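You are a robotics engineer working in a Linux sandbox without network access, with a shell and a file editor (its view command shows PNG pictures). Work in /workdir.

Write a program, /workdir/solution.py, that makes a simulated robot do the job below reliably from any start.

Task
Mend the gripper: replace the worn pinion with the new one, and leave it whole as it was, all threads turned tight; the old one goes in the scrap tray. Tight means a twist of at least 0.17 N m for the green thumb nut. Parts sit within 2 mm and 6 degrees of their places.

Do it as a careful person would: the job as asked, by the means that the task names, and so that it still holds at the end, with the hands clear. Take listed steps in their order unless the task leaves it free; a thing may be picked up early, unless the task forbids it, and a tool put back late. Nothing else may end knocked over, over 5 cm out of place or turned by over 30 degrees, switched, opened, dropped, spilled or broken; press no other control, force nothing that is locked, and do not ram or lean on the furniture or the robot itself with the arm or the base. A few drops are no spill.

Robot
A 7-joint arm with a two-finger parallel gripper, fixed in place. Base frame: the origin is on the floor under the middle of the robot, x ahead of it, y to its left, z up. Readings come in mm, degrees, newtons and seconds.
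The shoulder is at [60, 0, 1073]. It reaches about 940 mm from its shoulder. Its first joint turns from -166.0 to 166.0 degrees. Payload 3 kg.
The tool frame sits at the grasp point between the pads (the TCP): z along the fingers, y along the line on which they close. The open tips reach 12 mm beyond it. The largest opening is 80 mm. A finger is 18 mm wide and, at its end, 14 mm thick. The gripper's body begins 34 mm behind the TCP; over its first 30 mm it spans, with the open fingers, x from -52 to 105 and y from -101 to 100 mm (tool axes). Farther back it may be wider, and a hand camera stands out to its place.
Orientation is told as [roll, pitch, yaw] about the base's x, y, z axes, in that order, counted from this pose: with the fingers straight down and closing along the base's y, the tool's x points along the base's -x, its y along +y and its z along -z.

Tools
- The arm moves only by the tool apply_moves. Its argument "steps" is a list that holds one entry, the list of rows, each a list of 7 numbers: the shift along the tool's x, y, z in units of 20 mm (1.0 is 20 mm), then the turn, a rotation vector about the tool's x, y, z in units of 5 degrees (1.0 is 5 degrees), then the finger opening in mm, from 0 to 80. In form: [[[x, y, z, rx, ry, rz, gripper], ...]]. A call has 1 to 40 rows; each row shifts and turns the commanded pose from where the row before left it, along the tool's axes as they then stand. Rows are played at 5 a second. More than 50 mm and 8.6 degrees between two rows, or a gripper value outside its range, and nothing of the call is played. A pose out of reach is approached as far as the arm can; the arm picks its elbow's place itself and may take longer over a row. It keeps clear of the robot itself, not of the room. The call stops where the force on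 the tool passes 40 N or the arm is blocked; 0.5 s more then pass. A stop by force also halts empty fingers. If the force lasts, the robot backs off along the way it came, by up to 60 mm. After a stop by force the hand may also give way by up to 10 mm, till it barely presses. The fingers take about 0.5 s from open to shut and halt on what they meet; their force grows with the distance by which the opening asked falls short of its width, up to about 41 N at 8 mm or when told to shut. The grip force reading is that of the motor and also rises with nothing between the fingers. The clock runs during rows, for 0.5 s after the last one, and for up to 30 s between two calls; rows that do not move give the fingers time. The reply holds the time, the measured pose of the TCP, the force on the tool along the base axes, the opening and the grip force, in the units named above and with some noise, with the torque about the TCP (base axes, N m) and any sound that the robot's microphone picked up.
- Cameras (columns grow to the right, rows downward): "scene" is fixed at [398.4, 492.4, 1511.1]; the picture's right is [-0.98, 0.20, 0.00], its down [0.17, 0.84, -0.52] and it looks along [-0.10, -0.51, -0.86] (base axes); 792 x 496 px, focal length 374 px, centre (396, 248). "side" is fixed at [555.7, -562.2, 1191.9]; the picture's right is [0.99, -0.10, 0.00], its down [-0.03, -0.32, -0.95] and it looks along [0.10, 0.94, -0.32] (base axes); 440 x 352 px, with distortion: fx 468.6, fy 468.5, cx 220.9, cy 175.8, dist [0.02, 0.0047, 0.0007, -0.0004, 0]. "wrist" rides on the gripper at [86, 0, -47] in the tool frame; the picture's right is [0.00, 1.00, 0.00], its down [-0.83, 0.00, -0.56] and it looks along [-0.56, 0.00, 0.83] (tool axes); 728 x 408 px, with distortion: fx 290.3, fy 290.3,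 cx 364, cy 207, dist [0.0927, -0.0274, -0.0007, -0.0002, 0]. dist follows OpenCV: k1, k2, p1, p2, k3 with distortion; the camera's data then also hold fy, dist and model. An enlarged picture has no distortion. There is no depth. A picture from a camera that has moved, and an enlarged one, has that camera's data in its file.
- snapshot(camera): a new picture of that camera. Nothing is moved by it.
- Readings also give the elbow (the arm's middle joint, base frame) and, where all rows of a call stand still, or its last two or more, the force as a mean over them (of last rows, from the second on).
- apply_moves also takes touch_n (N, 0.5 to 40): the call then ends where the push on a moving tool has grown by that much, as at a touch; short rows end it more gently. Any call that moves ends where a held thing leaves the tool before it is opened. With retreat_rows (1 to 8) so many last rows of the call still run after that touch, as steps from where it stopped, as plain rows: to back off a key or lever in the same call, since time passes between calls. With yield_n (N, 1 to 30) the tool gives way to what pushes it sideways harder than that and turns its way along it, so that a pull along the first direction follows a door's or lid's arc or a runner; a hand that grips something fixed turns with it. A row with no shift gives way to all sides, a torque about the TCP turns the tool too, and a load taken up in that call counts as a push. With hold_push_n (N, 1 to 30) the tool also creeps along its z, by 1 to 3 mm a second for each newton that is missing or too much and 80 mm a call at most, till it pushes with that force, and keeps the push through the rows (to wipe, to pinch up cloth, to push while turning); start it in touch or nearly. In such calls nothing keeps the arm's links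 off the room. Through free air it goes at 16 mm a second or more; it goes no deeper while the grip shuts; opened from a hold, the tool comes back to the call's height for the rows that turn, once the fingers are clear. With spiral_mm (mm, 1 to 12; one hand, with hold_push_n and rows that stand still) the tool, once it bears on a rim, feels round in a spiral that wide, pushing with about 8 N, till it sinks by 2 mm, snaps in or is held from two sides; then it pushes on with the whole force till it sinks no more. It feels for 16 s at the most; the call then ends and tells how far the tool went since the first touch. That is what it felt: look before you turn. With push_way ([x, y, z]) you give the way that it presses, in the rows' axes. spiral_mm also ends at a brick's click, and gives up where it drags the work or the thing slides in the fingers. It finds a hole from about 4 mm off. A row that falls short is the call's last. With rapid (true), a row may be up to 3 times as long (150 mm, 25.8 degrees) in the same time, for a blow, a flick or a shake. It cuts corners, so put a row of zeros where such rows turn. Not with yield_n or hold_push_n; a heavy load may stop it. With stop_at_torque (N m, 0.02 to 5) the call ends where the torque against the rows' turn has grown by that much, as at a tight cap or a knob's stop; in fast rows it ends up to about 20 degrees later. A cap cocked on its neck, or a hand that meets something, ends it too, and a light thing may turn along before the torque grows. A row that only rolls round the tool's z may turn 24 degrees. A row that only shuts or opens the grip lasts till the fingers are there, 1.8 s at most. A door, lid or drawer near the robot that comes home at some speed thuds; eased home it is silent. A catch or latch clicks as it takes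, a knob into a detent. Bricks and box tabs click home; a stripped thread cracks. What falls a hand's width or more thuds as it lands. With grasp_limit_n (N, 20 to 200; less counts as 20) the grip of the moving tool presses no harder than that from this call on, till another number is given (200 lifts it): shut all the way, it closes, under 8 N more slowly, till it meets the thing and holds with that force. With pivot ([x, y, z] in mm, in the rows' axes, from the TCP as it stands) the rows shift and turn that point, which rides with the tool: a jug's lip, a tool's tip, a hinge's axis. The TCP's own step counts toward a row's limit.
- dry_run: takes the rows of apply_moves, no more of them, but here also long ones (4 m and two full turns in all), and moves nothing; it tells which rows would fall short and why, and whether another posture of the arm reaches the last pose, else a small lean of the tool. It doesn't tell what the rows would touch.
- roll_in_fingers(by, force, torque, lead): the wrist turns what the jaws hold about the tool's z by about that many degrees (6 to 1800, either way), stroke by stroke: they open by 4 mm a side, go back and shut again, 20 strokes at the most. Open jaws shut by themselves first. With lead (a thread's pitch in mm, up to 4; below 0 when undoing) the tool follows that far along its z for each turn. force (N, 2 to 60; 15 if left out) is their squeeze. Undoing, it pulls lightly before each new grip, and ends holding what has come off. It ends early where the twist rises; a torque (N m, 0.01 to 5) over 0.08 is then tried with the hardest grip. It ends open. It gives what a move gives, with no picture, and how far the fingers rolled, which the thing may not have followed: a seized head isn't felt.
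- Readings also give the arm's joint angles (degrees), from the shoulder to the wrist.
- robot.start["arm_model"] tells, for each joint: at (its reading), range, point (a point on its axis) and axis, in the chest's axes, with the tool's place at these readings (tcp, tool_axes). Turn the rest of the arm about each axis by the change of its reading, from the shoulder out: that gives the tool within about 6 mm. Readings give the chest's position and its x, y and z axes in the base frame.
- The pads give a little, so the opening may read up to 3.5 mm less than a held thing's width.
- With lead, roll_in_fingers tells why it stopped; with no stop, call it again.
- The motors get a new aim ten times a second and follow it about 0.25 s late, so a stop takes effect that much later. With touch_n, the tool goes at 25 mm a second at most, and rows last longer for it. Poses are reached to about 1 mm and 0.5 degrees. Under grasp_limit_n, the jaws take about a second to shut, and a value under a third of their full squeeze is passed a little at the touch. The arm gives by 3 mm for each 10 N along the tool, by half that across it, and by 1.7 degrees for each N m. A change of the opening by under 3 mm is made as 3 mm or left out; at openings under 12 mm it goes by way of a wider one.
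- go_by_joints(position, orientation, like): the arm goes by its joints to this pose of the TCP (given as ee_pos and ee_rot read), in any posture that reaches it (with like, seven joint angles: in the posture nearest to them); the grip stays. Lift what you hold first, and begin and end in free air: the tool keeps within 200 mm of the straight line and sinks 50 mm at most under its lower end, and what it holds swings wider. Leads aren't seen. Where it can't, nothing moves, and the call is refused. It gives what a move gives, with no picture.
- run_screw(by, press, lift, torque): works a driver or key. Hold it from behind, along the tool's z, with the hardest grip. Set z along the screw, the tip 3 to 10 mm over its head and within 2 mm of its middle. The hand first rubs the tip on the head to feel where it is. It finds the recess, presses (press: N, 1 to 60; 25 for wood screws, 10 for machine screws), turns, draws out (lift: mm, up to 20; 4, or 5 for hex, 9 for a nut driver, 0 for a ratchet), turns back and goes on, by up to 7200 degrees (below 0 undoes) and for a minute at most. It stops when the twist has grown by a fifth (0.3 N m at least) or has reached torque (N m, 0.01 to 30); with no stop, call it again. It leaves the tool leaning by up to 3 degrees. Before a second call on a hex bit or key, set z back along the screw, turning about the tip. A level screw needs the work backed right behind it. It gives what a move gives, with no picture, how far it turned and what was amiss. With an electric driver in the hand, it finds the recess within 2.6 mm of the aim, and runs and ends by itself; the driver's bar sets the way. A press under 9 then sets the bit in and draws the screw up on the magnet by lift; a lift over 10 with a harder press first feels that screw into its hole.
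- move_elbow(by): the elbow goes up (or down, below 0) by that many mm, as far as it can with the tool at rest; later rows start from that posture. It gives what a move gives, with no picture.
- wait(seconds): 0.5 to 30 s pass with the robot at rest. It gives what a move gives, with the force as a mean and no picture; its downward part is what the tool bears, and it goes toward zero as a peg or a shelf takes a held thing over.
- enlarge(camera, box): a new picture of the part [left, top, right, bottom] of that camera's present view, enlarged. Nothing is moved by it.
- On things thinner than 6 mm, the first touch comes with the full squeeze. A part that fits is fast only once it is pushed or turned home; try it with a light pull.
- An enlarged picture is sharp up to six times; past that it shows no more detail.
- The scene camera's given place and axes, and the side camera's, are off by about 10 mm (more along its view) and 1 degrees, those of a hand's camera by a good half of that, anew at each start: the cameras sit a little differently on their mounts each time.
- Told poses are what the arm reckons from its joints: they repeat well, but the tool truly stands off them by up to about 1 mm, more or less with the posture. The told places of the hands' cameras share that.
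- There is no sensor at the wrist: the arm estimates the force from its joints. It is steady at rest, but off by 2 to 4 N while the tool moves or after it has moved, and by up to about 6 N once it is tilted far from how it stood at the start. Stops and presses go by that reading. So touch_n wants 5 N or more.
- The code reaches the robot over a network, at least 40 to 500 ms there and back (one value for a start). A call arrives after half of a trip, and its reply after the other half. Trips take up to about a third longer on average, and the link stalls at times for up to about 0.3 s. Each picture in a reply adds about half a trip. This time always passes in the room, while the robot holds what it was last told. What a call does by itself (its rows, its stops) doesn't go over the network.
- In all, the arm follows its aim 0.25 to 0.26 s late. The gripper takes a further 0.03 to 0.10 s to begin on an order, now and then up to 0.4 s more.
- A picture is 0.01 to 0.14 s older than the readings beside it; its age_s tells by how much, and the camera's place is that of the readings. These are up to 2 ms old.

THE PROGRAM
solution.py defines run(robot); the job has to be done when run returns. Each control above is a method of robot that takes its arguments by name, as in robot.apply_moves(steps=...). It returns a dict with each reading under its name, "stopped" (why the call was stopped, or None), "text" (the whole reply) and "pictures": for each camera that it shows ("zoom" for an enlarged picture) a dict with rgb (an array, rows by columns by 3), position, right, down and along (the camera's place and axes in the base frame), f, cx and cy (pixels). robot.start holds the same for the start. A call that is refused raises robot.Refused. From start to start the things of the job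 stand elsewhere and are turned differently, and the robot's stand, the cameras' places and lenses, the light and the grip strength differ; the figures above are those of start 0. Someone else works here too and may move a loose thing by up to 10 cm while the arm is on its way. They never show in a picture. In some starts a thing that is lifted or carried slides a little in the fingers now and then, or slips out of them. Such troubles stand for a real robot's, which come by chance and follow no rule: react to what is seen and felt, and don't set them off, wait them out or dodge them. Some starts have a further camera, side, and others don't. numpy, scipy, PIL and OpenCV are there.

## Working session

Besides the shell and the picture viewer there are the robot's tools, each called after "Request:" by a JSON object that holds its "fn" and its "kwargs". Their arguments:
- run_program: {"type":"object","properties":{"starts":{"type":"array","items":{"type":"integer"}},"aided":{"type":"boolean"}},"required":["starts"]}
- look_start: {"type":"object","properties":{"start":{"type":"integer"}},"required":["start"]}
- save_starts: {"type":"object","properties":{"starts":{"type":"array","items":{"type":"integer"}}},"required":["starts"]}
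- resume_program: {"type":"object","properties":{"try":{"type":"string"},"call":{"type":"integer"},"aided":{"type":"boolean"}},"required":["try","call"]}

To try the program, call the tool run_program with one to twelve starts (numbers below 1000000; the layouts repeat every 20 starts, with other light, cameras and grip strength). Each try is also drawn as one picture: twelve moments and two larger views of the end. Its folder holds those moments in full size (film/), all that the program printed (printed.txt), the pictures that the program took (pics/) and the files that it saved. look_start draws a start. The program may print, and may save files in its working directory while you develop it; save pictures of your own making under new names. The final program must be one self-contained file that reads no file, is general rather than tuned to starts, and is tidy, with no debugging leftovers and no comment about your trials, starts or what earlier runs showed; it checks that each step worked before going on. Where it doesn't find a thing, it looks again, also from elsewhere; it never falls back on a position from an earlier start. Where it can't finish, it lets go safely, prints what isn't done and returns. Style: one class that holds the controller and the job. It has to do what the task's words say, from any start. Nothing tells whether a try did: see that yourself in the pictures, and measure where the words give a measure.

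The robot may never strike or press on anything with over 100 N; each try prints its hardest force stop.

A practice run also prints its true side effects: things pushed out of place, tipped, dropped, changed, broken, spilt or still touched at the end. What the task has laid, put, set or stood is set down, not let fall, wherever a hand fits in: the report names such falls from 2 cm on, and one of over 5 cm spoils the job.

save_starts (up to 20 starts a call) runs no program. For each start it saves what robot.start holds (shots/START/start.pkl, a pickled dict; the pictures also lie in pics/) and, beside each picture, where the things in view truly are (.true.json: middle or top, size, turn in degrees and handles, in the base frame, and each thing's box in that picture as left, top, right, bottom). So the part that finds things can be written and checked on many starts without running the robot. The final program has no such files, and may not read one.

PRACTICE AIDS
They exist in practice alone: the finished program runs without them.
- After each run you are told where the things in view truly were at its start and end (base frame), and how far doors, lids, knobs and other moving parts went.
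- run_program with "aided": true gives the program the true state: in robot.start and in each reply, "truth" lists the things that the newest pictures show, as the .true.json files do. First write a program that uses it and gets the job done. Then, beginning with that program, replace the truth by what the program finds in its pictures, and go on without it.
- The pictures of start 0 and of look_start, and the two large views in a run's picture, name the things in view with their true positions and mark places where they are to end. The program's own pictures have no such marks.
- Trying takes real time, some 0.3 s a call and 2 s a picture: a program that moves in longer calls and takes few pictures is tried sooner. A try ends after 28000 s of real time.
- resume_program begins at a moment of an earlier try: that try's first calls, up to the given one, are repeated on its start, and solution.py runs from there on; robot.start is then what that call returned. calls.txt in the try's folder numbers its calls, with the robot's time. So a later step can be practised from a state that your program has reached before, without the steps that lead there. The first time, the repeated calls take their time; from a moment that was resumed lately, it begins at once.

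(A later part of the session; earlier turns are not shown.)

Request:
{"fn": "run_program", "kwargs": {"starts": [3000,3001,3002,3004,3006,3007,3011,3013,3015,3017,3018,3019], "aided": true}}

```text
start 3000: the program ran to its end; ended at 1155 s after 532 calls; force stops 0; side effects: gr bridge on the floor; picture: runs/036_start3000/film.png
truly, at the start (base frame, mm): gripper jaw middle [752.0, 327.0, 811.0], turned -45.0 degrees; gripper jaw middle [726.0, 331.0, 811.0], turned 135.0 degrees; pinion middle [619.0, 256.0, 731.0], turned 42.0 degrees; gripper bridge middle [739.0, 329.0, 810.0], turned -45.0 degrees; green thumb nut middle [705.0, 295.0, 822.0], turned -45.0 degrees; green thumb nut middle [773.0, 363.0, 822.0], turned -45.0 degrees; worn pinion middle [739.0, 329.0, 789.0], turned -45.0 degrees; scrap top [909.0, 187.0, 724.0], turned -45.0 degrees
truly, at the end (base frame, mm): gripper jaw middle [752.0, 327.0, 811.0], turned -45.0 degrees; gripper jaw middle [726.0, 331.0, 811.0], turned 135.0 degrees; pinion middle [739.0, 329.0, 789.0], turned 136.0 degrees; brass collar middle [739.0, 329.0, 804.0], turned -45.0 degrees; gripper bridge middle [506.0, 377.0, 20.0], turned 45.0 degrees; green thumb nut middle [468.0, 392.0, 726.0], turned -2.0 degrees; green thumb nut middle [682.0, 471.0, 726.0], turned -51.0 degrees; worn pinion middle [908.0, 189.0, 735.0], turned -143.0 degrees; scrap top [909.0, 188.0, 724.0], turned -45.0 degrees; gripper leaflet middle [935.0, 566.0, 853.0], turned -61.0 degrees; scrap tray middle [909.0, 188.0, 734.0], turned -45.0 degrees
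Trouble with the near nut: it slipped out of the fingers.
Trouble with the bridge: it slipped out of the fingers.
Trouble with the bridge: it was not found.
Trouble with the bridge: it was not found.
Trouble with the bridge: it was not found.
Stopped: the troubles with the bridge did not end. Not done: fit the bridge, fit the near nut, fit the far nut, check the jaws.
The hand could not be drawn clear: a pose is out of reach.
END calls 532 t 1155 cpu 1251

start 3001: the program ran to its end; ended at 835 s after 394 calls; force stops 0; side effects: none; picture: runs/036_start3001/film.png
truly, at the start (base frame, mm): gripper jaw middle [575.0, 220.0, 811.0], turned -45.0 degrees; gripper jaw middle [549.0, 225.0, 811.0], turned 135.0 degrees; pinion middle [436.0, 186.0, 731.0], turned 126.0 degrees; brass collar middle [562.0, 223.0, 804.0], turned -45.0 degrees; gripper bridge middle [562.0, 223.0, 810.0], turned -45.0 degrees; green thumb nut middle [528.0, 189.0, 822.0], turned -45.0 degrees; green thumb nut middle [596.0, 257.0, 822.0], turned -45.0 degrees; worn pinion middle [562.0, 223.0, 789.0], turned -45.0 degrees; scrap top [513.0, 98.0, 724.0], turned 95.0 degrees
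truly, at the end (base frame, mm): gripper jaw middle [575.0, 221.0, 811.0], turned -45.0 degrees; gripper jaw middle [549.0, 225.0, 811.0], turned 135.0 degrees; pinion middle [562.0, 223.0, 789.0], turned -148.0 degrees; brass collar middle [562.0, 223.0, 804.0], turned -49.0 degrees; gripper bridge middle [563.0, 223.0, 810.0], turned -45.0 degrees; green thumb nut middle [528.0, 189.0, 822.0], turned 155.0 degrees; green thumb nut middle [596.0, 257.0, 822.0], turned -19.0 degrees; worn pinion middle [517.0, 97.0, 735.0], turned -136.0 degrees; scrap top [513.0, 98.0, 724.0], turned 95.0 degrees; scrap tray middle [513.0, 98.0, 734.0], turned 95.0 degrees; gripper leaflet middle [873.0, 372.0, 853.0], turned -54.0 degrees
The gripper is mended.
END calls 394 t 835 cpu 30

start 3002: the program ran to its end; ended at 672 s after 352 calls; force stops 0; side effects: none; picture: runs/036_start3002/film.png
truly, at the start (base frame, mm): gripper jaw middle [563.0, -251.0, 811.0], turned -90.0 degrees; gripper jaw middle [547.0, -229.0, 811.0], turned 90.0 degrees; pinion middle [648.0, -331.0, 731.0], turned -71.0 degrees; brass collar middle [555.0, -240.0, 804.0], turned -90.0 degrees; gripper bridge middle [555.0, -240.0, 810.0], turned -90.0 degrees; green thumb nut middle [507.0, -240.0, 822.0], turned -90.0 degrees; green thumb nut middle [603.0, -240.0, 822.0], turned -90.0 degrees; worn pinion middle [555.0, -240.0, 789.0], turned -90.0 degrees; scrap top [435.0, -198.0, 724.0], turned 36.0 degrees; scrap tray middle [435.0, -198.0, 734.0], turned 36.0 degrees; USB cable connector middle [307.0, -582.0, 723.0], turned -180.0 degrees; USB cable connector middle [366.0, -630.0, 723.0], turned 0.0 degrees; USB cable middle [360.0, -640.0, 722.0]
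truly, at the end (base frame, mm): gripper jaw middle [562.0, -251.0, 811.0], turned -90.0 degrees; gripper jaw middle [547.0, -228.0, 811.0], turned 90.0 degrees; pinion middle [555.0, -240.0, 789.0], turned -91.0 degrees; brass collar middle [555.0, -214.0, 788.0], turned -89.0 degrees; gripper bridge middle [554.0, -421.0, 740.0], turned -105.0 degrees; green thumb nut middle [454.0, -325.0, 726.0], turned -166.0 degrees; green thumb nut middle [711.0, -228.0, 726.0], turned 150.0 degrees; worn pinion middle [432.0, -200.0, 735.0], turned -56.0 degrees; scrap top [435.0, -198.0, 724.0], turned 36.0 degrees; scrap tray middle [435.0, -198.0, 734.0], turned 36.0 degrees; gripper leaflet middle [875.0, -261.0, 853.0], turned -98.0 degrees
Trouble with the bridge: it slipped out of the fingers.
Trouble with the new pinion: the jaws of the gripper do not stand as they did.
Trouble with the collar: it slipped out of the fingers.
Trouble with the collar: there is no room to take it.
Trouble with the collar: there is no room to take it.
Trouble with the collar: there is no room to take it.
Stopped: the troubles with the collar did not end. Not done: fit the collar, fit the bridge, fit the near nut, fit the far nut, check the jaws.
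END calls 352 t 672 cpu 74

start 3004: the program ran to its end; ended at 977 s after 502 calls; force stops 0; side effects: none; picture: runs/036_start3004/film.png
truly, at the start (base frame, mm): gripper jaw middle [646.0, 221.0, 811.0], turned -45.0 degrees; gripper jaw middle [620.0, 225.0, 811.0], turned 135.0 degrees; pinion middle [746.0, 169.0, 731.0], turned 63.0 degrees; gripper bridge middle [633.0, 223.0, 810.0], turned -45.0 degrees; green thumb nut middle [599.0, 189.0, 822.0], turned -45.0 degrees; green thumb nut middle [667.0, 257.0, 822.0], turned -45.0 degrees; worn pinion middle [633.0, 223.0, 789.0], turned -45.0 degrees; scrap top [803.0, 81.0, 724.0], turned -45.0 degrees
truly, at the end (base frame, mm): gripper jaw middle [646.0, 221.0, 811.0], turned -45.0 degrees; gripper jaw middle [620.0, 225.0, 811.0], turned 135.0 degrees; pinion middle [633.0, 223.0, 789.0], turned 84.0 degrees; gripper bridge middle [633.0, 223.0, 810.0], turned 135.0 degrees; green thumb nut middle [599.0, 189.0, 822.0], turned 23.0 degrees; green thumb nut middle [667.0, 257.0, 822.0], turned -17.0 degrees; worn pinion middle [807.0, 80.0, 735.0], turned -109.0 degrees; scrap top [803.0, 81.0, 724.0], turned -45.0 degrees; scrap tray middle [803.0, 81.0, 734.0], turned -45.0 degrees; gripper leaflet middle [923.0, 399.0, 853.0], turned -26.0 degrees
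Trouble with the bridge: it slipped out of the fingers.
Trouble with the bridge: it slipped out of the fingers.
The gripper is mended.
END calls 502 t 977 cpu 191

start 3006: the program ran to its end; ended at 796 s after 432 calls; force stops 0; side effects: none; picture: runs/036_start3006/film.png
truly, at the start (base frame, mm): gripper jaw middle [575.0, 433.0, 811.0], turned -45.0 degrees; gripper jaw middle [549.0, 437.0, 811.0], turned 135.0 degrees; pinion middle [316.0, 413.0, 731.0], turned 52.0 degrees; gripper bridge middle [562.0, 435.0, 810.0], turned -45.0 degrees; green thumb nut middle [528.0, 401.0, 822.0], turned -45.0 degrees; green thumb nut middle [596.0, 469.0, 822.0], turned -45.0 degrees; worn pinion middle [562.0, 435.0, 789.0], turned -45.0 degrees; scrap top [666.0, 357.0, 724.0], turned 136.0 degrees
truly, at the end (base frame, mm): gripper jaw middle [575.0, 433.0, 811.0], turned -46.0 degrees; gripper jaw middle [550.0, 437.0, 811.0], turned 135.0 degrees; pinion middle [562.0, 435.0, 789.0], turned 136.0 degrees; gripper bridge middle [563.0, 435.0, 810.0], turned -45.0 degrees; green thumb nut middle [528.0, 401.0, 822.0], turned 1.0 degrees; green thumb nut middle [596.0, 469.0, 822.0], turned -18.0 degrees; worn pinion middle [677.0, 344.0, 735.0], turned -169.0 degrees; scrap top [666.0, 357.0, 724.0], turned 136.0 degrees; gripper leaflet middle [776.0, 481.0, 853.0], turned -45.0 degrees; scrap tray middle [666.0, 357.0, 734.0], turned 136.0 degrees
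Trouble with the new pinion: the jaws of the gripper do not stand as they did.
The gripper is mended.
END calls 432 t 796 cpu 32

start 3007: the program ran to its end; ended at 656 s after 350 calls; force stops 0; side effects: none; picture: runs/036_start3007/film.png
truly, at the start (base frame, mm): gripper jaw middle [540.0, 327.0, 811.0], turned -45.0 degrees; gripper jaw middle [513.0, 331.0, 811.0], turned 135.0 degrees; pinion middle [254.0, 351.0, 731.0], turned -21.0 degrees; brass collar middle [527.0, 329.0, 804.0], turned -45.0 degrees; gripper bridge middle [527.0, 329.0, 810.0], turned -45.0 degrees; green thumb nut middle [493.0, 295.0, 822.0], turned -45.0 degrees; green thumb nut middle [561.0, 363.0, 822.0], turned -45.0 degrees; worn pinion middle [527.0, 329.0, 789.0], turned -45.0 degrees; scrap top [399.0, 257.0, 724.0], turned -97.0 degrees; USB cable connector middle [593.0, -89.0, 723.0], turned -135.0 degrees; USB cable connector middle [669.0, -81.0, 723.0], turned 45.0 degrees; scrap tray middle [399.0, 257.0, 734.0], turned -97.0 degrees; USB cable middle [672.0, -92.0, 722.0]
truly, at the end (base frame, mm): gripper jaw middle [539.0, 327.0, 811.0], turned -45.0 degrees; gripper jaw middle [513.0, 331.0, 811.0], turned 135.0 degrees; pinion middle [527.0, 329.0, 789.0], turned 59.0 degrees; brass collar middle [527.0, 329.0, 804.0], turned -24.0 degrees; gripper bridge middle [527.0, 329.0, 810.0], turned -45.0 degrees; green thumb nut middle [514.0, 263.0, 726.0], turned -137.0 degrees; green thumb nut middle [527.0, 481.0, 726.0], turned -153.0 degrees; worn pinion middle [399.0, 257.0, 735.0], turned -5.0 degrees; scrap top [399.0, 257.0, 724.0], turned -97.0 degrees; scrap tray middle [399.0, 257.0, 734.0], turned -97.0 degrees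; gripper leaflet middle [792.0, 459.0, 853.0], turned -42.0 degrees
Trouble with the near nut: it slipped out of the fingers.
Trouble with the near nut: it slipped out of the fingers.
Trouble with the near nut: there is no room to take it.
Trouble with the near nut: there is no room to take it.
Trouble with the near nut: there is no room to take it.
Stopped: the troubles with the near nut did not end. Not done: fit the near nut, fit the far nut, check the jaws.
END calls 350 t 656 cpu 72

start 3011: the program ran to its end; ended at 1100 s after 525 calls; force stops 0; side effects: none; picture: runs/036_start3011/film.png
truly, at the start (base frame, mm): gripper jaw middle [613.0, -251.0, 811.0], turned -90.0 degrees; gripper jaw middle [597.0, -229.0, 811.0], turned 90.0 degrees; pinion middle [592.0, -364.0, 731.0], turned -17.0 degrees; brass collar middle [605.0, -240.0, 804.0], turned -90.0 degrees; gripper bridge middle [605.0, -240.0, 810.0], turned -90.0 degrees; green thumb nut middle [557.0, -240.0, 822.0], turned -90.0 degrees; green thumb nut middle [653.0, -240.0, 822.0], turned -90.0 degrees; worn pinion middle [605.0, -240.0, 789.0], turned -90.0 degrees; scrap top [625.0, -460.0, 724.0], turned -90.0 degrees
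truly, at the end (base frame, mm): gripper jaw middle [612.0, -251.0, 811.0], turned -90.0 degrees; gripper jaw middle [598.0, -229.0, 811.0], turned 90.0 degrees; pinion middle [605.0, -240.0, 789.0], turned 90.0 degrees; brass collar middle [605.0, -240.0, 804.0], turned -62.0 degrees; gripper bridge middle [606.0, -240.0, 810.0], turned -90.0 degrees; green thumb nut middle [557.0, -240.0, 822.0], turned -44.0 degrees; green thumb nut middle [653.0, -240.0, 822.0], turned 84.0 degrees; worn pinion middle [628.0, -463.0, 735.0], turned -146.0 degrees; scrap top [625.0, -460.0, 724.0], turned -90.0 degrees; gripper leaflet middle [874.0, -164.0, 853.0], turned -89.0 degrees; scrap tray middle [625.0, -460.0, 734.0], turned -90.0 degrees
Trouble with the near nut: it slipped out of the fingers.
Trouble with the new pinion: the jaws of the gripper do not stand as they did.
The gripper is mended.
END calls 525 t 1100 cpu 86

start 3013: the program ran to its end; ended at 2154 s after 882 calls; force stops 0; side effects: none; picture: runs/036_start3013/film.png
truly, at the start (base frame, mm): gripper jaw middle [646.0, 362.0, 811.0], turned -45.0 degrees; gripper jaw middle [620.0, 366.0, 811.0], turned 135.0 degrees; pinion middle [536.0, 390.0, 731.0], turned -163.0 degrees; gripper bridge middle [633.0, 364.0, 810.0], turned -45.0 degrees; green thumb nut middle [599.0, 330.0, 822.0], turned -45.0 degrees; green thumb nut middle [667.0, 398.0, 822.0], turned -45.0 degrees; worn pinion middle [633.0, 364.0, 789.0], turned -45.0 degrees; scrap top [803.0, 223.0, 724.0], turned -45.0 degrees; USB cable connector middle [699.0, -53.0, 723.0], turned -135.0 degrees; USB cable connector middle [775.0, -46.0, 723.0], turned 45.0 degrees; USB cable middle [778.0, -56.0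, 722.0]
truly, at the end (base frame, mm): gripper jaw middle [326.0, 355.0, 727.0], turned -37.0 degrees; gripper jaw middle [619.0, 367.0, 811.0], turned 136.0 degrees; pinion middle [633.0, 364.0, 789.0], turned -51.0 degrees; gripper bridge middle [633.0, 364.0, 810.0], turned -46.0 degrees; green thumb nut middle [599.0, 330.0, 822.0], turned -8.0 degrees; green thumb nut middle [667.0, 398.0, 822.0], turned -14.0 degrees; worn pinion middle [799.0, 222.0, 735.0], turned -117.0 degrees; scrap top [803.0, 223.0, 724.0], turned -45.0 degrees; gripper leaflet middle [721.0, 566.0, 853.0], turned -42.0 degrees; scrap tray middle [803.0, 223.0, 734.0], turned -45.0 degrees
Trouble with the bridge: it slipped out of the fingers.
Trouble with the bridge: it could not be taken.
Trouble with the far nut: it slipped out of the fingers.
Stopped: the jaws of the gripper do not stand as they did. Not done: check the jaws.
END calls 882 t 2154 cpu 705

start 3015: the program ran to its end; ended at 1125 s after 583 calls; force stops 0; side effects: none; picture: runs/036_start3015/film.png
truly, at the start (base frame, mm): gripper jaw middle [575.0, 291.0, 811.0], turned -45.0 degrees; gripper jaw middle [549.0, 296.0, 811.0], turned 135.0 degrees; pinion middle [455.0, 176.0, 731.0], turned 8.0 degrees; gripper bridge middle [562.0, 294.0, 810.0], turned -45.0 degrees; green thumb nut middle [528.0, 260.0, 822.0], turned -45.0 degrees; green thumb nut middle [596.0, 328.0, 822.0], turned -45.0 degrees; worn pinion middle [562.0, 294.0, 789.0], turned -45.0 degrees; scrap top [651.0, 350.0, 724.0], turned 149.0 degrees
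truly, at the end (base frame, mm): gripper jaw middle [575.0, 291.0, 811.0], turned -45.0 degrees; gripper jaw middle [549.0, 296.0, 811.0], turned 135.0 degrees; pinion middle [562.0, 294.0, 789.0], turned 84.0 degrees; gripper bridge middle [562.0, 294.0, 810.0], turned -45.0 degrees; green thumb nut middle [528.0, 260.0, 822.0], turned -18.0 degrees; green thumb nut middle [596.0, 328.0, 822.0], turned 47.0 degrees; worn pinion middle [657.0, 355.0, 737.0], turned -142.0 degrees; scrap top [652.0, 350.0, 724.0], turned 149.0 degrees; scrap tray middle [652.0, 350.0, 734.0], turned 149.0 degrees; gripper leaflet middle [698.0, 549.0, 853.0], turned -48.0 degrees
Trouble with the far nut: it slipped out of the fingers.
Trouble with the far nut: it slipped out of the fingers.
Trouble with the far nut: it slipped out of the fingers.
Trouble with the collar: it slipped out of the fingers.
Trouble with the worn pinion: it slipped out of the fingers.
The gripper is mended.
END calls 583 t 1125 cpu 344

start 3017: the program ran to its end; ended at 1258 s after 597 calls; force stops 0; side effects: none; picture: runs/036_start3017/film.png
truly, at the start (base frame, mm): gripper jaw middle [717.0, 362.0, 811.0], turned -45.0 degrees; gripper jaw middle [690.0, 367.0, 811.0], turned 135.0 degrees; pinion middle [698.0, 218.0, 731.0], turned -86.0 degrees; brass collar middle [704.0, 364.0, 804.0], turned -45.0 degrees; gripper bridge middle [704.0, 364.0, 810.0], turned -45.0 degrees; green thumb nut middle [670.0, 330.0, 822.0], turned -45.0 degrees; green thumb nut middle [737.0, 398.0, 822.0], turned -45.0 degrees; worn pinion middle [704.0, 364.0, 789.0], turned -45.0 degrees; scrap top [873.0, 223.0, 724.0], turned -45.0 degrees
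truly, at the end (base frame, mm): gripper jaw middle [716.0, 362.0, 811.0], turned -45.0 degrees; gripper jaw middle [690.0, 367.0, 811.0], turned 135.0 degrees; pinion middle [704.0, 365.0, 789.0], turned 7.0 degrees; brass collar middle [704.0, 365.0, 804.0], turned -23.0 degrees; gripper bridge middle [704.0, 365.0, 810.0], turned -45.0 degrees; green thumb nut middle [670.0, 330.0, 822.0], turned 139.0 degrees; green thumb nut middle [737.0, 398.0, 822.0], turned -13.0 degrees; worn pinion middle [870.0, 224.0, 735.0], turned -150.0 degrees; scrap top [873.0, 223.0, 724.0], turned -45.0 degrees; gripper leaflet middle [931.0, 512.0, 853.0], turned -64.0 degrees; scrap tray middle [873.0, 223.0, 734.0], turned -45.0 degrees
Trouble with the near nut: it slipped out of the fingers.
Trouble with the new pinion: the jaws of the gripper do not stand as they did.
Trouble with the bridge: it slipped out of the fingers.
The gripper is mended.
END calls 597 t 1258 cpu 151

start 3018: the program ran to its end; ended at 400 s after 198 calls; force stops 0; side effects: none; picture: runs/036_start3018/film.png
truly, at the start (base frame, mm): gripper jaw middle [611.0, 327.0, 811.0], turned -45.0 degrees; gripper jaw middle [584.0, 331.0, 811.0], turned 135.0 degrees; pinion middle [461.0, 441.0, 731.0], turned -93.0 degrees; gripper bridge middle [597.0, 329.0, 810.0], turned -45.0 degrees; green thumb nut middle [564.0, 295.0, 822.0], turned -45.0 degrees; green thumb nut middle [631.0, 363.0, 822.0], turned -45.0 degrees; worn pinion middle [597.0, 329.0, 789.0], turned -45.0 degrees; scrap top [440.0, 279.0, 724.0], turned 17.0 degrees; USB cable connector middle [664.0, -89.0, 723.0], turned -135.0 degrees; USB cable connector middle [740.0, -81.0, 723.0], turned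 45.0 degrees
truly, at the end (base frame, mm): gripper jaw middle [611.0, 327.0, 811.0], turned -45.0 degrees; gripper jaw middle [584.0, 331.0, 811.0], turned 135.0 degrees; pinion middle [461.0, 441.0, 731.0], turned -93.0 degrees; brass collar middle [667.0, 631.0, 730.0], turned -156.0 degrees; gripper bridge middle [688.0, 164.0, 740.0], turned -48.0 degrees; green thumb nut middle [564.0, 198.0, 726.0], turned -104.0 degrees; green thumb nut middle [734.0, 277.0, 726.0], turned 6.0 degrees; worn pinion middle [598.0, 329.0, 789.0], turned -45.0 degrees; scrap top [440.0, 279.0, 724.0], turned 17.0 degrees; gripper leaflet middle [845.0, 469.0, 853.0], turned -41.0 degrees
Trouble with the collar: it slipped out of the fingers.
Trouble with the collar: there is no room to take it.
Trouble with the collar: there is no room to take it.
Trouble with the collar: there is no room to take it.
Stopped: the troubles with the collar did not end. Not done: remove the collar, remove the worn pinion, fit the new pinion, fit the collar, fit the bridge, fit the near nut, fit the far nut, check the jaws.
The hand could not be drawn clear: a pose is out of reach.
END calls 198 t 400 cpu 73

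start 3019: the program ran to its end; ended at 1355 s after 596 calls; force stops 0; side effects: none; picture: runs/036_start3019/film.png
truly, at the start (base frame, mm): gripper jaw middle [646.0, 433.0, 811.0], turned -45.0 degrees; gripper jaw middle [620.0, 437.0, 811.0], turned 135.0 degrees; pinion middle [524.0, 626.0, 731.0], turned -91.0 degrees; gripper bridge middle [633.0, 435.0, 810.0], turned -45.0 degrees; green thumb nut middle [599.0, 401.0, 822.0], turned -45.0 degrees; green thumb nut middle [667.0, 469.0, 822.0], turned -45.0 degrees; worn pinion middle [633.0, 435.0, 789.0], turned -45.0 degrees; scrap top [803.0, 294.0, 724.0], turned -45.0 degrees
truly, at the end (base frame, mm): gripper jaw middle [646.0, 432.0, 811.0], turned -45.0 degrees; gripper jaw middle [620.0, 437.0, 811.0], turned 135.0 degrees; pinion middle [633.0, 435.0, 789.0], turned 58.0 degrees; brass collar middle [508.0, 449.0, 724.0], turned 62.0 degrees; gripper bridge middle [452.0, 430.0, 740.0], turned -43.0 degrees; green thumb nut middle [588.0, 316.0, 726.0], turned -115.0 degrees; green thumb nut middle [587.0, 588.0, 726.0], turned -140.0 degrees; worn pinion middle [794.0, 305.0, 735.0], turned -53.0 degrees; scrap top [803.0, 294.0, 724.0], turned -45.0 degrees; gripper leaflet middle [877.0, 562.0, 853.0], turned -43.0 degrees; scrap tray middle [803.0, 294.0, 734.0], turned -45.0 degrees
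Trouble with the collar: it slipped out of the fingers.
Trouble with the collar: it could not be taken.
Trouble with the collar: it could not be taken.
Trouble with the collar: it could not be taken.
Stopped: the troubles with the collar did not end. Not done: fit the collar, fit the bridge, fit the near nut, fit the far nut, check the jaws.
END calls 596 t 1355 cpu 228
```

```bash
cd /workdir; ls; wc -l main.py; ls runs | tail -30
```

```text
dev.py
e1.py
e2.py
e3.py
e4.py
e5.py
e6.py
e7.py
e8.py
e9.py
e_t.py
ed.py
geo.py
jt.py
lay.py
lib.py
main.py
mk.sh
mont.py
o.png
o0.txt
o1.txt
off.py
off2.py
old
pics
runs
shots
solution.py
st.py
start0
t1.py
t10.py
t11.py
t12.py
t13.py
t14.py
t15.py
t16.py
t17.py
t18.py
t19.py
t2.py
t20.py
t21.py
t22.py
t23.py
t24.py
t25.py
t3.py
t4.py
t5.py
t5b.py
t6.py
t7.py
t8.py
t9.py
tq.py
v
vis.py
x1.py
x2.py
x3.py
x4.py
1292 main.py
034_start1006
034_start1007
034_start1008
034_start1009
034_start1010
034_start1011
035_start1009
035_start2012
035_start2013
035_start2014
035_start2015
035_start2016
035_start2017
035_start2018
035_start2019
035_start2020
035_start2029
035_start2049
036_start3000
036_start3001
036_start3002
036_start3004
036_start3006
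036_start3007
036_start3011
036_start3013
036_start3015
036_start3017
036_start3018
036_start3019
```

```bash
cd /workdir; sed -n 1,430p main.py
```

```text
"""Replace the worn pinion of a small rack-and-pinion gripper.

Lengths are in mm, angles in degrees. The gripper under repair is called the unit. Its frame has
the origin on the table under the shaft, x along the bridge (away from the robot) and z up.
A part's frame has the origin in the middle of its top face and z along its axis.
A pose of the hand is [x, y, z, roll, lean, yaw], with the yaw not wrapped.
"""
from contextlib import suppress
from functools import lru_cache
from itertools import combinations, product
from types import SimpleNamespace as Record

import cv2
import numpy as np
from scipy.optimize import differential_evolution, least_squares
from scipy.spatial import Delaunay
from scipy.spatial.transform import Rotation

X, Y, Z = np.eye(3)
FINGERS_DOWN = np.diag([-1., 1., -1.])
SHOULDER = np.array([60., 0., 1073.])
WRIST_BACK, WRIST_ASIDE, WRIST_REACH, EASY_REACH = 207, 88, 716, 590
YAW_RANGE = (-95, 185)          # of the hand, counted from the direction in which the arm points
LEANS = (0, -10, -16, -22, -26, -32, 10, 20, 30, 40, 48, 52, 56, 64)
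GIVE = .3                       # of the arm along the tool, for each newton
TIP = 11.7                      # of the fingers, beyond the TCP
CELL, CELLS = 2, 500            # of the map, which is centred on the unit
MARGINS = (0, 2, 4, 7, 10, 14)
STUD, PITCH, THREAD = 48, 1.0, 6.0
JAW_PLACES, JAW_TOP = (-48.3, 48.3), 124
TIGHT, TWIST_ERROR = .17, .23   # N m: the twist asked for, and how far the reading may be off while turning
SEATED = 2.5                    # how much too high a seated part may seem; one that is caught stands higher
TRAY_HEIGHT, TRAY_FLOOR = 28, 4

# Boxes are (x0, x1, y0, y1, z0, z1).
UNIT = [(-34, 34, -66, 66, 28, 71), (-60, 60, -11, 11, 35, 60), (-3, 3, -3, 3, 58, 93),
        (42, 54, -6, 6, 60, 106), (-54, -42, -6, 6, 60, 106), (-10, 10, 42, 57, 70, 124), (-10, 10, -57, -42, 70, 124),
        (-46, 46, -26, 26, 0, 8), (-26, 26, -46, 46, 0, 8), (-37, 37, -37, 37, 0, 8), (-28, 28, -28, 28, 0, 30)]
HAND = [(-22, 22, -102, 102, -50, -34), (-33, 33, -102, 102, -105, -50), (-54, -29, -32, 32, -105, -50),
        (66, 106, -16, 16, -75, -34), (30, 90, -10, 10, -110, -62), (-48, 48, -48, 48, -150, -105),
        (-70, 70, -70, 70, -260, -150)]


@lru_cache(4096)
def turn(yaw, lean=0., roll=0.):
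    return Rotation.from_euler('xyz', [roll, lean, yaw], degrees=True).as_matrix()


def tool_axes(pose):
    return turn(*pose[:2:-1]) @ FINGERS_DOWN


def heading(vector):
    return np.degrees(np.arctan2(vector[1], vector[0]))


def tilt(axes):
    return np.degrees(np.arctan2(np.hypot(*axes[:2, 2]), axes[2, 2]))


def wrap(angle, period=360):
    return (angle + period / 2) % period - period / 2


def at_height(pose, z):
    return np.r_[pose[:2], z, pose[3:]]


def corners(box, grown=0.):
    return np.array(list(product(*(np.reshape(box, (3, 2)) + [-grown, grown]))), float)


def lattice(low, high, step):
    return np.stack(np.meshgrid(*(np.linspace(a, b, int((b - a) / step) + 2) for a, b in zip(low, high))), -1)


def skin(boxes):
    """Points all over the surfaces of these boxes."""
    grids = [(lattice(box[::2], box[1::2], 5), box) for box in boxes]
    return np.vstack([grid[((grid == box[::2]) | (grid == box[1::2])).any(-1)] for grid, box in grids])


def filling(solids):
    """Points all through these convex solids, each given by its corners."""
    grids = [(lattice(solid.min(0), solid.max(0), 3), solid) for solid in solids]
    return np.vstack(solids + [grid[Delaunay(solid).find_simplex(grid) >= 0] for grid, solid in grids])


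def paint(shape, hulls):
    """The pixels under the hull of any of these sets of picture points."""
    image = np.zeros(shape[:2], np.uint8)
    for hull in hulls:
        cv2.fillConvexPoly(image, cv2.convexHull(np.int32(np.clip(hull, -1e5, 1e5) * 8)), 1, shift=3)
    return image > 0


def fingers(opening):
    half = opening / 2
    return [(-9, 9, *sorted((side * half, side * (half + thick))), *span)
            for side in (-1, 1) for thick, span in ((14, (-6, TIP)), (24, (-34, -6)))]


def circle(radius, count, z=0., x=0.):
    angles = np.arange(count) * 2 * np.pi / count
    return np.c_[x + radius * np.cos(angles), radius * np.sin(angles), np.full(count, z)]


def lathe(*rings):
    return np.vstack([circle(radius, 24, z) for radius, z in rings])


def outline(points, eye=1e9 * Z):
    """Edge samples along a closed line: the place, and the way to its left as seen from the eye."""
    inward = np.cross(eye - points, np.roll(points, -1, 0) - np.roll(points, 1, 0))
    return np.c_[points, inward / np.linalg.norm(inward, axis=1)[:, None]]


def washer(outer, inner):
    return np.vstack([outline(circle(outer, 40)), outline(circle(inner, 24)[::-1])])


FLANK = np.array([[11.2, -1.4, -12], [12.3, -1.35, -12], [13.5, -1.1, -12], [14.8, -.75, -12], [15.9, -.4, -12]])
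TEETH = [np.vstack([FLANK, FLANK[::-1] * [1, -1, 1]]) @ turn(k * 360 / 14) for k in range(14)]
PLATE = np.vstack([circle(7.5, 12, z, x) + y * Y for x, y, z in product((-52.4, 52.4), (-8.3, 8.3), (-13.9, -19.7))])

# solids: convex pieces; face: edges that show from above; grips: where on its axis the fingers may take it,
# along which of its axes they then close (None: any way across) and its width there, the usual one first;
# rise: TCP over the top face in that grip; lift: travel till it is off its shaft or studs;
# period: turn after which it is the same (0: round).
NUT = dict(solids=[lathe((11.15, 0), (11.9, -.8), (11.9, -8.8)), lathe((8.2, -8.8), (8.2, -13))],
           face=washer(11.15, 3.5), grips=[(-4.5, None, 23), (-6.5, Z, 13)],
           height=13, radius=12, rise=1.5, lift=10, period=0)
BRIDGE = dict(solids=[PLATE, lathe((10.8, -.5), (10.8, -14)), corners((19.5, 25, -14, 14, -39.6, -19)),
                      corners((-25, -19.5, -14, 14, -39.6, -19))],
              face=np.vstack([outline(circle(3.5, 8, -13.9, x)[::-1]) for x in (-STUD, STUD)]),
              grips=[(-5, X, 21), (-32, X, 50), (-5, None, 21), (-17, Y, 31), (-10, Z, 20)],
              height=39.6, radius=62, rise=0, lift=23, period=360)
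COLLAR = dict(solids=[lathe((9.3, 0), (10, -.7), (10, -8.5))], face=washer(9.3, 4.2),
              grips=[(-4.5, None, 19), (-4.5, Z, 9)], height=9, radius=10, rise=4.5, lift=13, period=0)
PINION = dict(solids=[lathe((8.5, 0), (8.5, -12)), lathe((11.4, -12), (11.4, -22))]
              + [np.vstack([tooth, tooth - 10 * Z]) for tooth in TEETH],
              face=np.vstack([washer(8.3, 3.3)] + [outline(tooth)[[1, 2, 3, 6, 7, 8]] for tooth in TEETH]),
              grips=[(-5, None, 16), (-17, None, 31), (-11, Z, 22)],
              height=22, radius=16, rise=4.5, lift=35, period=360 / 14)
JAW = Record(solids=[], face=np.array([[x, y, 0, 0, -np.sign(y), 0] for x in range(-7, 8) for y in (-3.2, 3.2)]))


class Mender:
    """Controller and job. A step that fails its check raises RuntimeError."""

    def __init__(self, robot):
        self.robot, self.reply = robot, robot.start
        self.pose, self.doubt = self.measured(), 1.
        self.opening = float(np.clip(self.reply['grip_width'], 0, 80))
        self.mount = np.zeros(6)
        self.hand = skin(HAND)
        self.held = self.jaws = None
        self.origin = self.axes = self.yaw = self.table_colour = None
        self.table, self.free, self.blocked, self.tray = np.zeros((4, CELLS, CELLS), bool)
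        self.overviews, self.missed = [], []
        self.lens = robot.start['pictures']['wrist']
        back = tool_axes(self.pose).T
        self.eye = back @ (self.lens['position'] - self.pose[:3])
        self.eye_axes = self.told_axes(self.lens) @ back.T

        def part(name, kind, colour, seat, mounted=True):
            return Record(name=name, colour=colour, seat=seat, mounted=mounted, place=None, axes=np.eye(3),
                          cloud=filling(kind['solids']), width=kind['grips'][0][2], **kind)
        self.nuts = [part('near nut', NUT, 'green', 109 * Z - STUD * X),
                     part('far nut', NUT, 'green', 109 * Z + STUD * X)]
        self.bridge = part('bridge', BRIDGE, 'black', 110 * Z)
        self.collar = part('collar', COLLAR, 'brass', 89 * Z)
        self.worn = part('worn pinion', PINION, 'brown', 80 * Z)
        self.new = part('new pinion', PINION, 'white', 80 * Z, mounted=False)
        self.parts = [*self.nuts, self.bridge, self.collar, self.worn, self.new]

    # ---- Motion

    def measured(self):
        position, (roll, lean, yaw) = self.reply['ee_pos'], self.reply['ee_rot']
        near = heading(position - SHOULDER) - self.reply['joint angles'][6]
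        return np.r_[position, roll, lean, near + wrap(yaw - near)]

    def play(self, poses, opening, **options):
        """Lead the hand through these poses, one a row, and keep track of the commanded pose.

        Returns whether the call ran to its end.
        """
        start, rows = self.pose, []
        for before, after in zip([start, *poses], poses):
            back = tool_axes(before).T
            spin = Rotation.from_matrix(back @ tool_axes(after)).as_rotvec(degrees=True)
            rows.append([*map(float, back @ (after - before)[:3] / 20), *map(float, spin / 5), float(opening)])
        self.reply = self.robot.apply_moves(steps=[rows], **options)
        self.opening = opening
        stopped, now, way = self.reply['stopped'], self.measured(), poses[-1] - start
        short = 'out of reach' in self.reply['text']
        if short or 'hold_push_n' in options or (stopped and "row's line" not in stopped):
            self.pose, self.doubt = now, 1.
            if 'hold_push_n' in options:
                self.pose[2] -= GIVE * max(self.reply['contact_force'][2], 0)
        elif stopped:
            self.pose, self.doubt = start + way * np.clip((now - start) @ way / (way @ way), 0, 1), self.doubt + .2
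        else:
            self.pose, self.doubt = poses[-1], self.doubt + .01
            if not options and self.reply['finger_force'] < 5:
                gain = self.doubt / (self.doubt + 1)
                self.pose, self.doubt = self.pose + gain * (now - self.pose), gain
        if self.held and self.reply['grip_width'] < self.held.span - 6:
            self.held = None
            raise RuntimeError('it slipped out of the fingers')
        if short:
            raise RuntimeError('a pose is out of reach')
        if stopped and not options:
            raise RuntimeError('the hand met something')
        return not stopped

    def move(self, pose, opening=None, step=40., **options):
        """Go straight to a pose, by at most step mm a row. Returns whether the hand got there."""
        way = pose - self.pose
        count = int(max(np.linalg.norm(way[:3]) / step, np.linalg.norm(way[3:]) / 8)) + 1
        poses = [*np.linspace(self.pose, pose, count + 1)[1:]] + [pose] * (not options)
        opening = self.opening if opening is None else opening
        return all(self.play(poses[k:k + 40], opening, **options) for k in range(0, len(poses), 40))

    def feel(self, z, step=2., force=7):
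        """Go up or down to height z, or till the hand meets something. Returns whether it got there."""
        return self.move(at_height(self.pose, z), step=step, touch_n=force)

    def grip(self, opening):
        self.play([self.pose], opening)

    def spin(self, yaw, opening, rate=23., **options):
        """Set the fingers, then turn the hand about its own axis."""
        count = int(abs(yaw - self.pose[5]) / rate) + 1
        return self.play(list(np.linspace(self.pose, np.r_[self.pose[:5], yaw], count + 1)), opening, **options)

    def travel(self, pose, opening=None, stay_high=False):
        """Go to a pose over everything in the way; with stay_high, stop where things come near."""
        opening = self.opening if opening is None else opening
        body, heights, route = self.body(max(opening, self.opening)), self.heights()[-1], self.route(pose)
        level = max(self.lowest(on_way, body, heights) for ends in zip([self.pose, *route], route)
                    for on_way in np.linspace(*ends, 25))
        level = max(level, self.origin[2] + 45 + (self.held.height if self.held else 0))
        self.missed.append(pose)
        if level > self.pose[2] + 1:
            self.move(at_height(self.pose, level))
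        for corner in route:
            self.move(at_height(corner, max(level, corner[2])), opening)
        z = max(pose[2] + 30, self.lowest(pose, body, heights)) if stay_high else pose[2]
        if self.pose[2] > z + 2:
            self.move(at_height(pose, z))
        self.missed.pop()

    def square_arm(self):
        """Swing the elbow back over the line from shoulder to hand, if it has wandered off. Needs free air."""
        joints, outward = self.reply['joint angles'], heading(self.pose[:3] - SHOULDER)
        if abs(joints[2]) > 40:
            with suppress(self.robot.Refused):
                self.reply = self.robot.go_by_joints(
                    position=self.pose[:3].tolist(), orientation=self.pose[3:].tolist(),
                    like=[outward, 0, 0, 120, 0, 60, outward - self.pose[5]])
            self.pose, self.doubt = self.measured(), 1.

    # ---- Reach and clearance

    @staticmethod
    def reachable(pose):
        wrist = pose[:3] - WRIST_BACK * tool_axes(pose)[:, 2] - SHOULDER
        out, aside = np.hypot(*wrist[:2]), pose[5] - heading(wrist)
        slope = np.radians(pose[4]) * np.cos(np.radians(aside))
        span = np.hypot(out - WRIST_ASIDE * np.cos(slope), wrist[2] + WRIST_ASIDE * np.sin(slope))
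        return 250 < span < WRIST_REACH and YAW_RANGE[0] <= aside <= YAW_RANGE[1]

    def within_reach(self, *poses):
        """These poses, drawn toward the robot till the way from the first to the last is in reach; or none."""
        for share in np.arange(0, .5, .02):
            nearer = [pose - share * np.r_[pose[:2] - SHOULDER[:2], 0, 0, 0, 0] for pose in poses]
            if all(map(self.reachable, np.linspace(nearer[0], nearer[-1], 20)[1:-1])):
                return nearer
        return []

    def route(self, pose):
        """The corners of a way to this pose that stays in reach."""
        between = self.within_reach(self.pose, pose)
        return [*between, pose] if between and (between[-1] != pose).any() else [pose]

    def world(self, local):
        return np.asarray(local, float) @ self.axes.T + self.origin

    def local(self, points):
        return (points - self.origin) @ self.axes

    def cell(self, points):
        """Index into the map of these places."""
        index = np.clip(np.rint(self.local(points)[..., :2] / CELL).astype(int) + CELLS // 2, 0, CELLS - 1)
        return index[..., 0], index[..., 1]

    def map_places(self, height):
        steps = (np.arange(CELLS) - CELLS // 2) * CELL
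        return self.world(np.stack(np.meshgrid(steps, steps, [height], indexing='ij'), -1)[:, :, 0])

    def footprint(self, points):
        """The cells under the hull of these points."""
        return paint(self.free.shape, [np.c_[self.cell(points)[::-1]]])

    def solids(self, parts):
        """The convex pieces of the unit, and of those of these parts whose places are known."""
        return [self.world(corners(box)) for box in UNIT] + [
            solid @ part.axes.T + part.place for part in parts if part.place is not None for solid in part.solids]

    def relief(self, without=None):
        """Height over the table of the tray, the unit, the parts that lie about and all else.

        What hides the table is taken to rise steeply from its near edge.
        """
        rows = np.arange(CELLS)[:, None]
        depth = (rows - np.maximum.accumulate(~self.blocked * rows)) * CELL
        relief = np.float32(self.blocked * np.minimum(25 + 2 * depth, 280))
        floor = cv2.erode(np.uint8(self.tray), np.ones((7, 7))) > 0
        relief[self.tray] = np.where(floor, 0, TRAY_HEIGHT + 4)[self.tray]
        for solid in self.solids(part for part in self.parts if part is not without):
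            relief = np.maximum(relief, self.footprint(solid) * np.float32(solid[:, 2].max() - self.origin[2]))
        return relief

    def heights(self, without=None):
        """The relief grown by each of the margins. The bare table doesn't count."""
        relief = self.relief(without)
        grown = [cv2.dilate(relief, cv2.getStructuringElement(cv2.MORPH_ELLIPSE, (2 * (m // CELL) + 1,) * 2))
                 for m in MARGINS]
        return [np.where(g > 0, g + m, -50) + self.origin[2] for g, m in zip(grown, MARGINS)]

    def body(self, opening):
        """Points all over the hand and what it holds, in the tool's frame."""
        if self.held is None:
            return np.vstack([self.hand, skin(fingers(opening))])
        carried = self.held.cloud @ self.held.hand_axes.T + self.held.hand_place
        return np.vstack([self.hand, skin(fingers(self.held.span + 12)), carried])

    def lowest(self, pose, body, heights):
        """The least height of the TCP at which the body is over these heights."""
        points = body @ tool_axes(pose).T + at_height(pose[:3], 0)
        return (heights[self.cell(points)] - points[:, 2]).max()

    def clearance(self, pose, body, heights):
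        """The widest of the margins that the body keeps at this pose, or -1."""
        points = body @ tool_axes(pose).T + pose[:3]
        cells = self.cell(points)
        return max((m for m, h in zip(MARGINS, heights) if (h[cells] <= points[:, 2]).all()), default=-1)

    def yaws(self, place):
        return heading(place - SHOULDER) + np.arange(YAW_RANGE[0] + 5, YAW_RANGE[1], 10)

    def best_option(self, options, heights, least, allowed=lambda option: True):
        """The option in reach that is best for its cost and the room round its body at its pose, or None.

        Poses like one at which the hand has failed are passed over.
        """
        best, lowest_cost = None, np.inf

        def full_cost(option, body):
            room = self.clearance(option.pose, body, heights)
            return option.cost + 3 * (MARGINS[-1] - room) + 50 * max(4 - room, 0) if room >= least else np.inf
        for option in sorted(options, key=lambda option: option.cost):
            if (option.cost < lowest_cost and full_cost(option, option.body[::23]) < lowest_cost
                    and self.reachable(option.pose) and allowed(option)
                    and all(np.linalg.norm(option.pose - pose) > 12 for pose in self.missed)):
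                cost = full_cost(option, option.body)
                if cost < lowest_cost:
                    best, lowest_cost = option, cost
        return best

    # ---- Seeing

    @staticmethod
    def told_axes(picture):
        return Rotation.from_matrix([picture[k] for k in ('right', 'down', 'along')]).as_matrix()

    def aim(self, view):
        """Set the view's camera from the told one and the measured error of its mount."""
        view.position = view.told_position + self.mount[:3] @ view.told_axes
        view.axes = Rotation.from_rotvec(self.mount[3:], degrees=True).as_matrix().T @ view.told_axes
        return view

    def look(self, target=None, radius=None):
        """A picture of the hand camera without distortion: all that it sees, or a ball round target."""
        if target is None:
            picture = self.robot.snapshot(camera='wrist')['pictures']['wrist']
        else:
            axes, lens = tool_axes(self.pose), self.lens
            eye = self.aim(Record(told_position=self.pose[:3] + axes @ self.eye, told_axes=self.eye_axes @ axes.T))
            ray = eye.axes @ (target - eye.position)
            slope = ray[:2] / ray[2]
            middle = slope * (1 + lens['dist'][0] * slope @ slope) * lens['f'] + [lens['cx'], lens['cy']]
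            size = np.array(lens['rgb'].shape[1::-1])
            half = size * np.clip(radius * lens['f'] / ray[2] * np.sqrt(1 + slope @ slope) / size[1], 1 / 12, .49)
            middle = np.clip(middle, half, size - half)
            box = [int(edge) for edge in (*(middle - half), *(middle + half))]
            picture = self.robot.enlarge(camera='wrist', box=box)['pictures']['zoom']
        rgb, focal, centre = picture['rgb'], picture['f'], np.array([picture['cx'], picture['cy']]) - .5
        filled = np.ones(rgb.shape[:2])
        if picture.get('dist') is not None:
            matrix = np.array([[focal, 0, centre[0]], [0, focal, centre[1]], [0, 0, 1]])
            rgb, filled = (cv2.undistort(image, matrix, np.array(picture['dist'], float)) for image in (rgb, filled))
        axes = self.told_axes(picture)
        position, tool = np.array(picture['position']), axes.T @ self.eye_axes
        return self.aim(Record(rgb=rgb, blank=filled < .99, focal=focal, centre=centre, told_position=position,
                               told_axes=axes, tool=tool, tcp=position - tool @ self.eye,
                               opening=self.reply['grip_width']))

    @staticmethod
    def project(view, points):
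        rays = (points - view.position) @ view.axes.T
        return rays[..., :2] / np.maximum(rays[..., 2:], 1) * view.focal + view.centre

    @staticmethod
    def ray(view, pixel):
        way = (pixel - view.centre) / view.focal @ view.axes[:2] + view.axes[2]
        return way / np.linalg.norm(way, axis=-1, keepdims=True)

    def sample(self, view, image, points):
        pixels = np.float32(self.project(view, points))
        return cv2.remap(np.float32(image), pixels, None, cv2.INTER_LINEAR)

    def covered(self, view, solids):
        """The pixels that show any of these convex solids."""
        return paint(view.rgb.shape, [self.project(view, solid) for solid in solids
                                      if ((solid - view.position) @ view.axes[2] > 5).all()])

    @staticmethod
```

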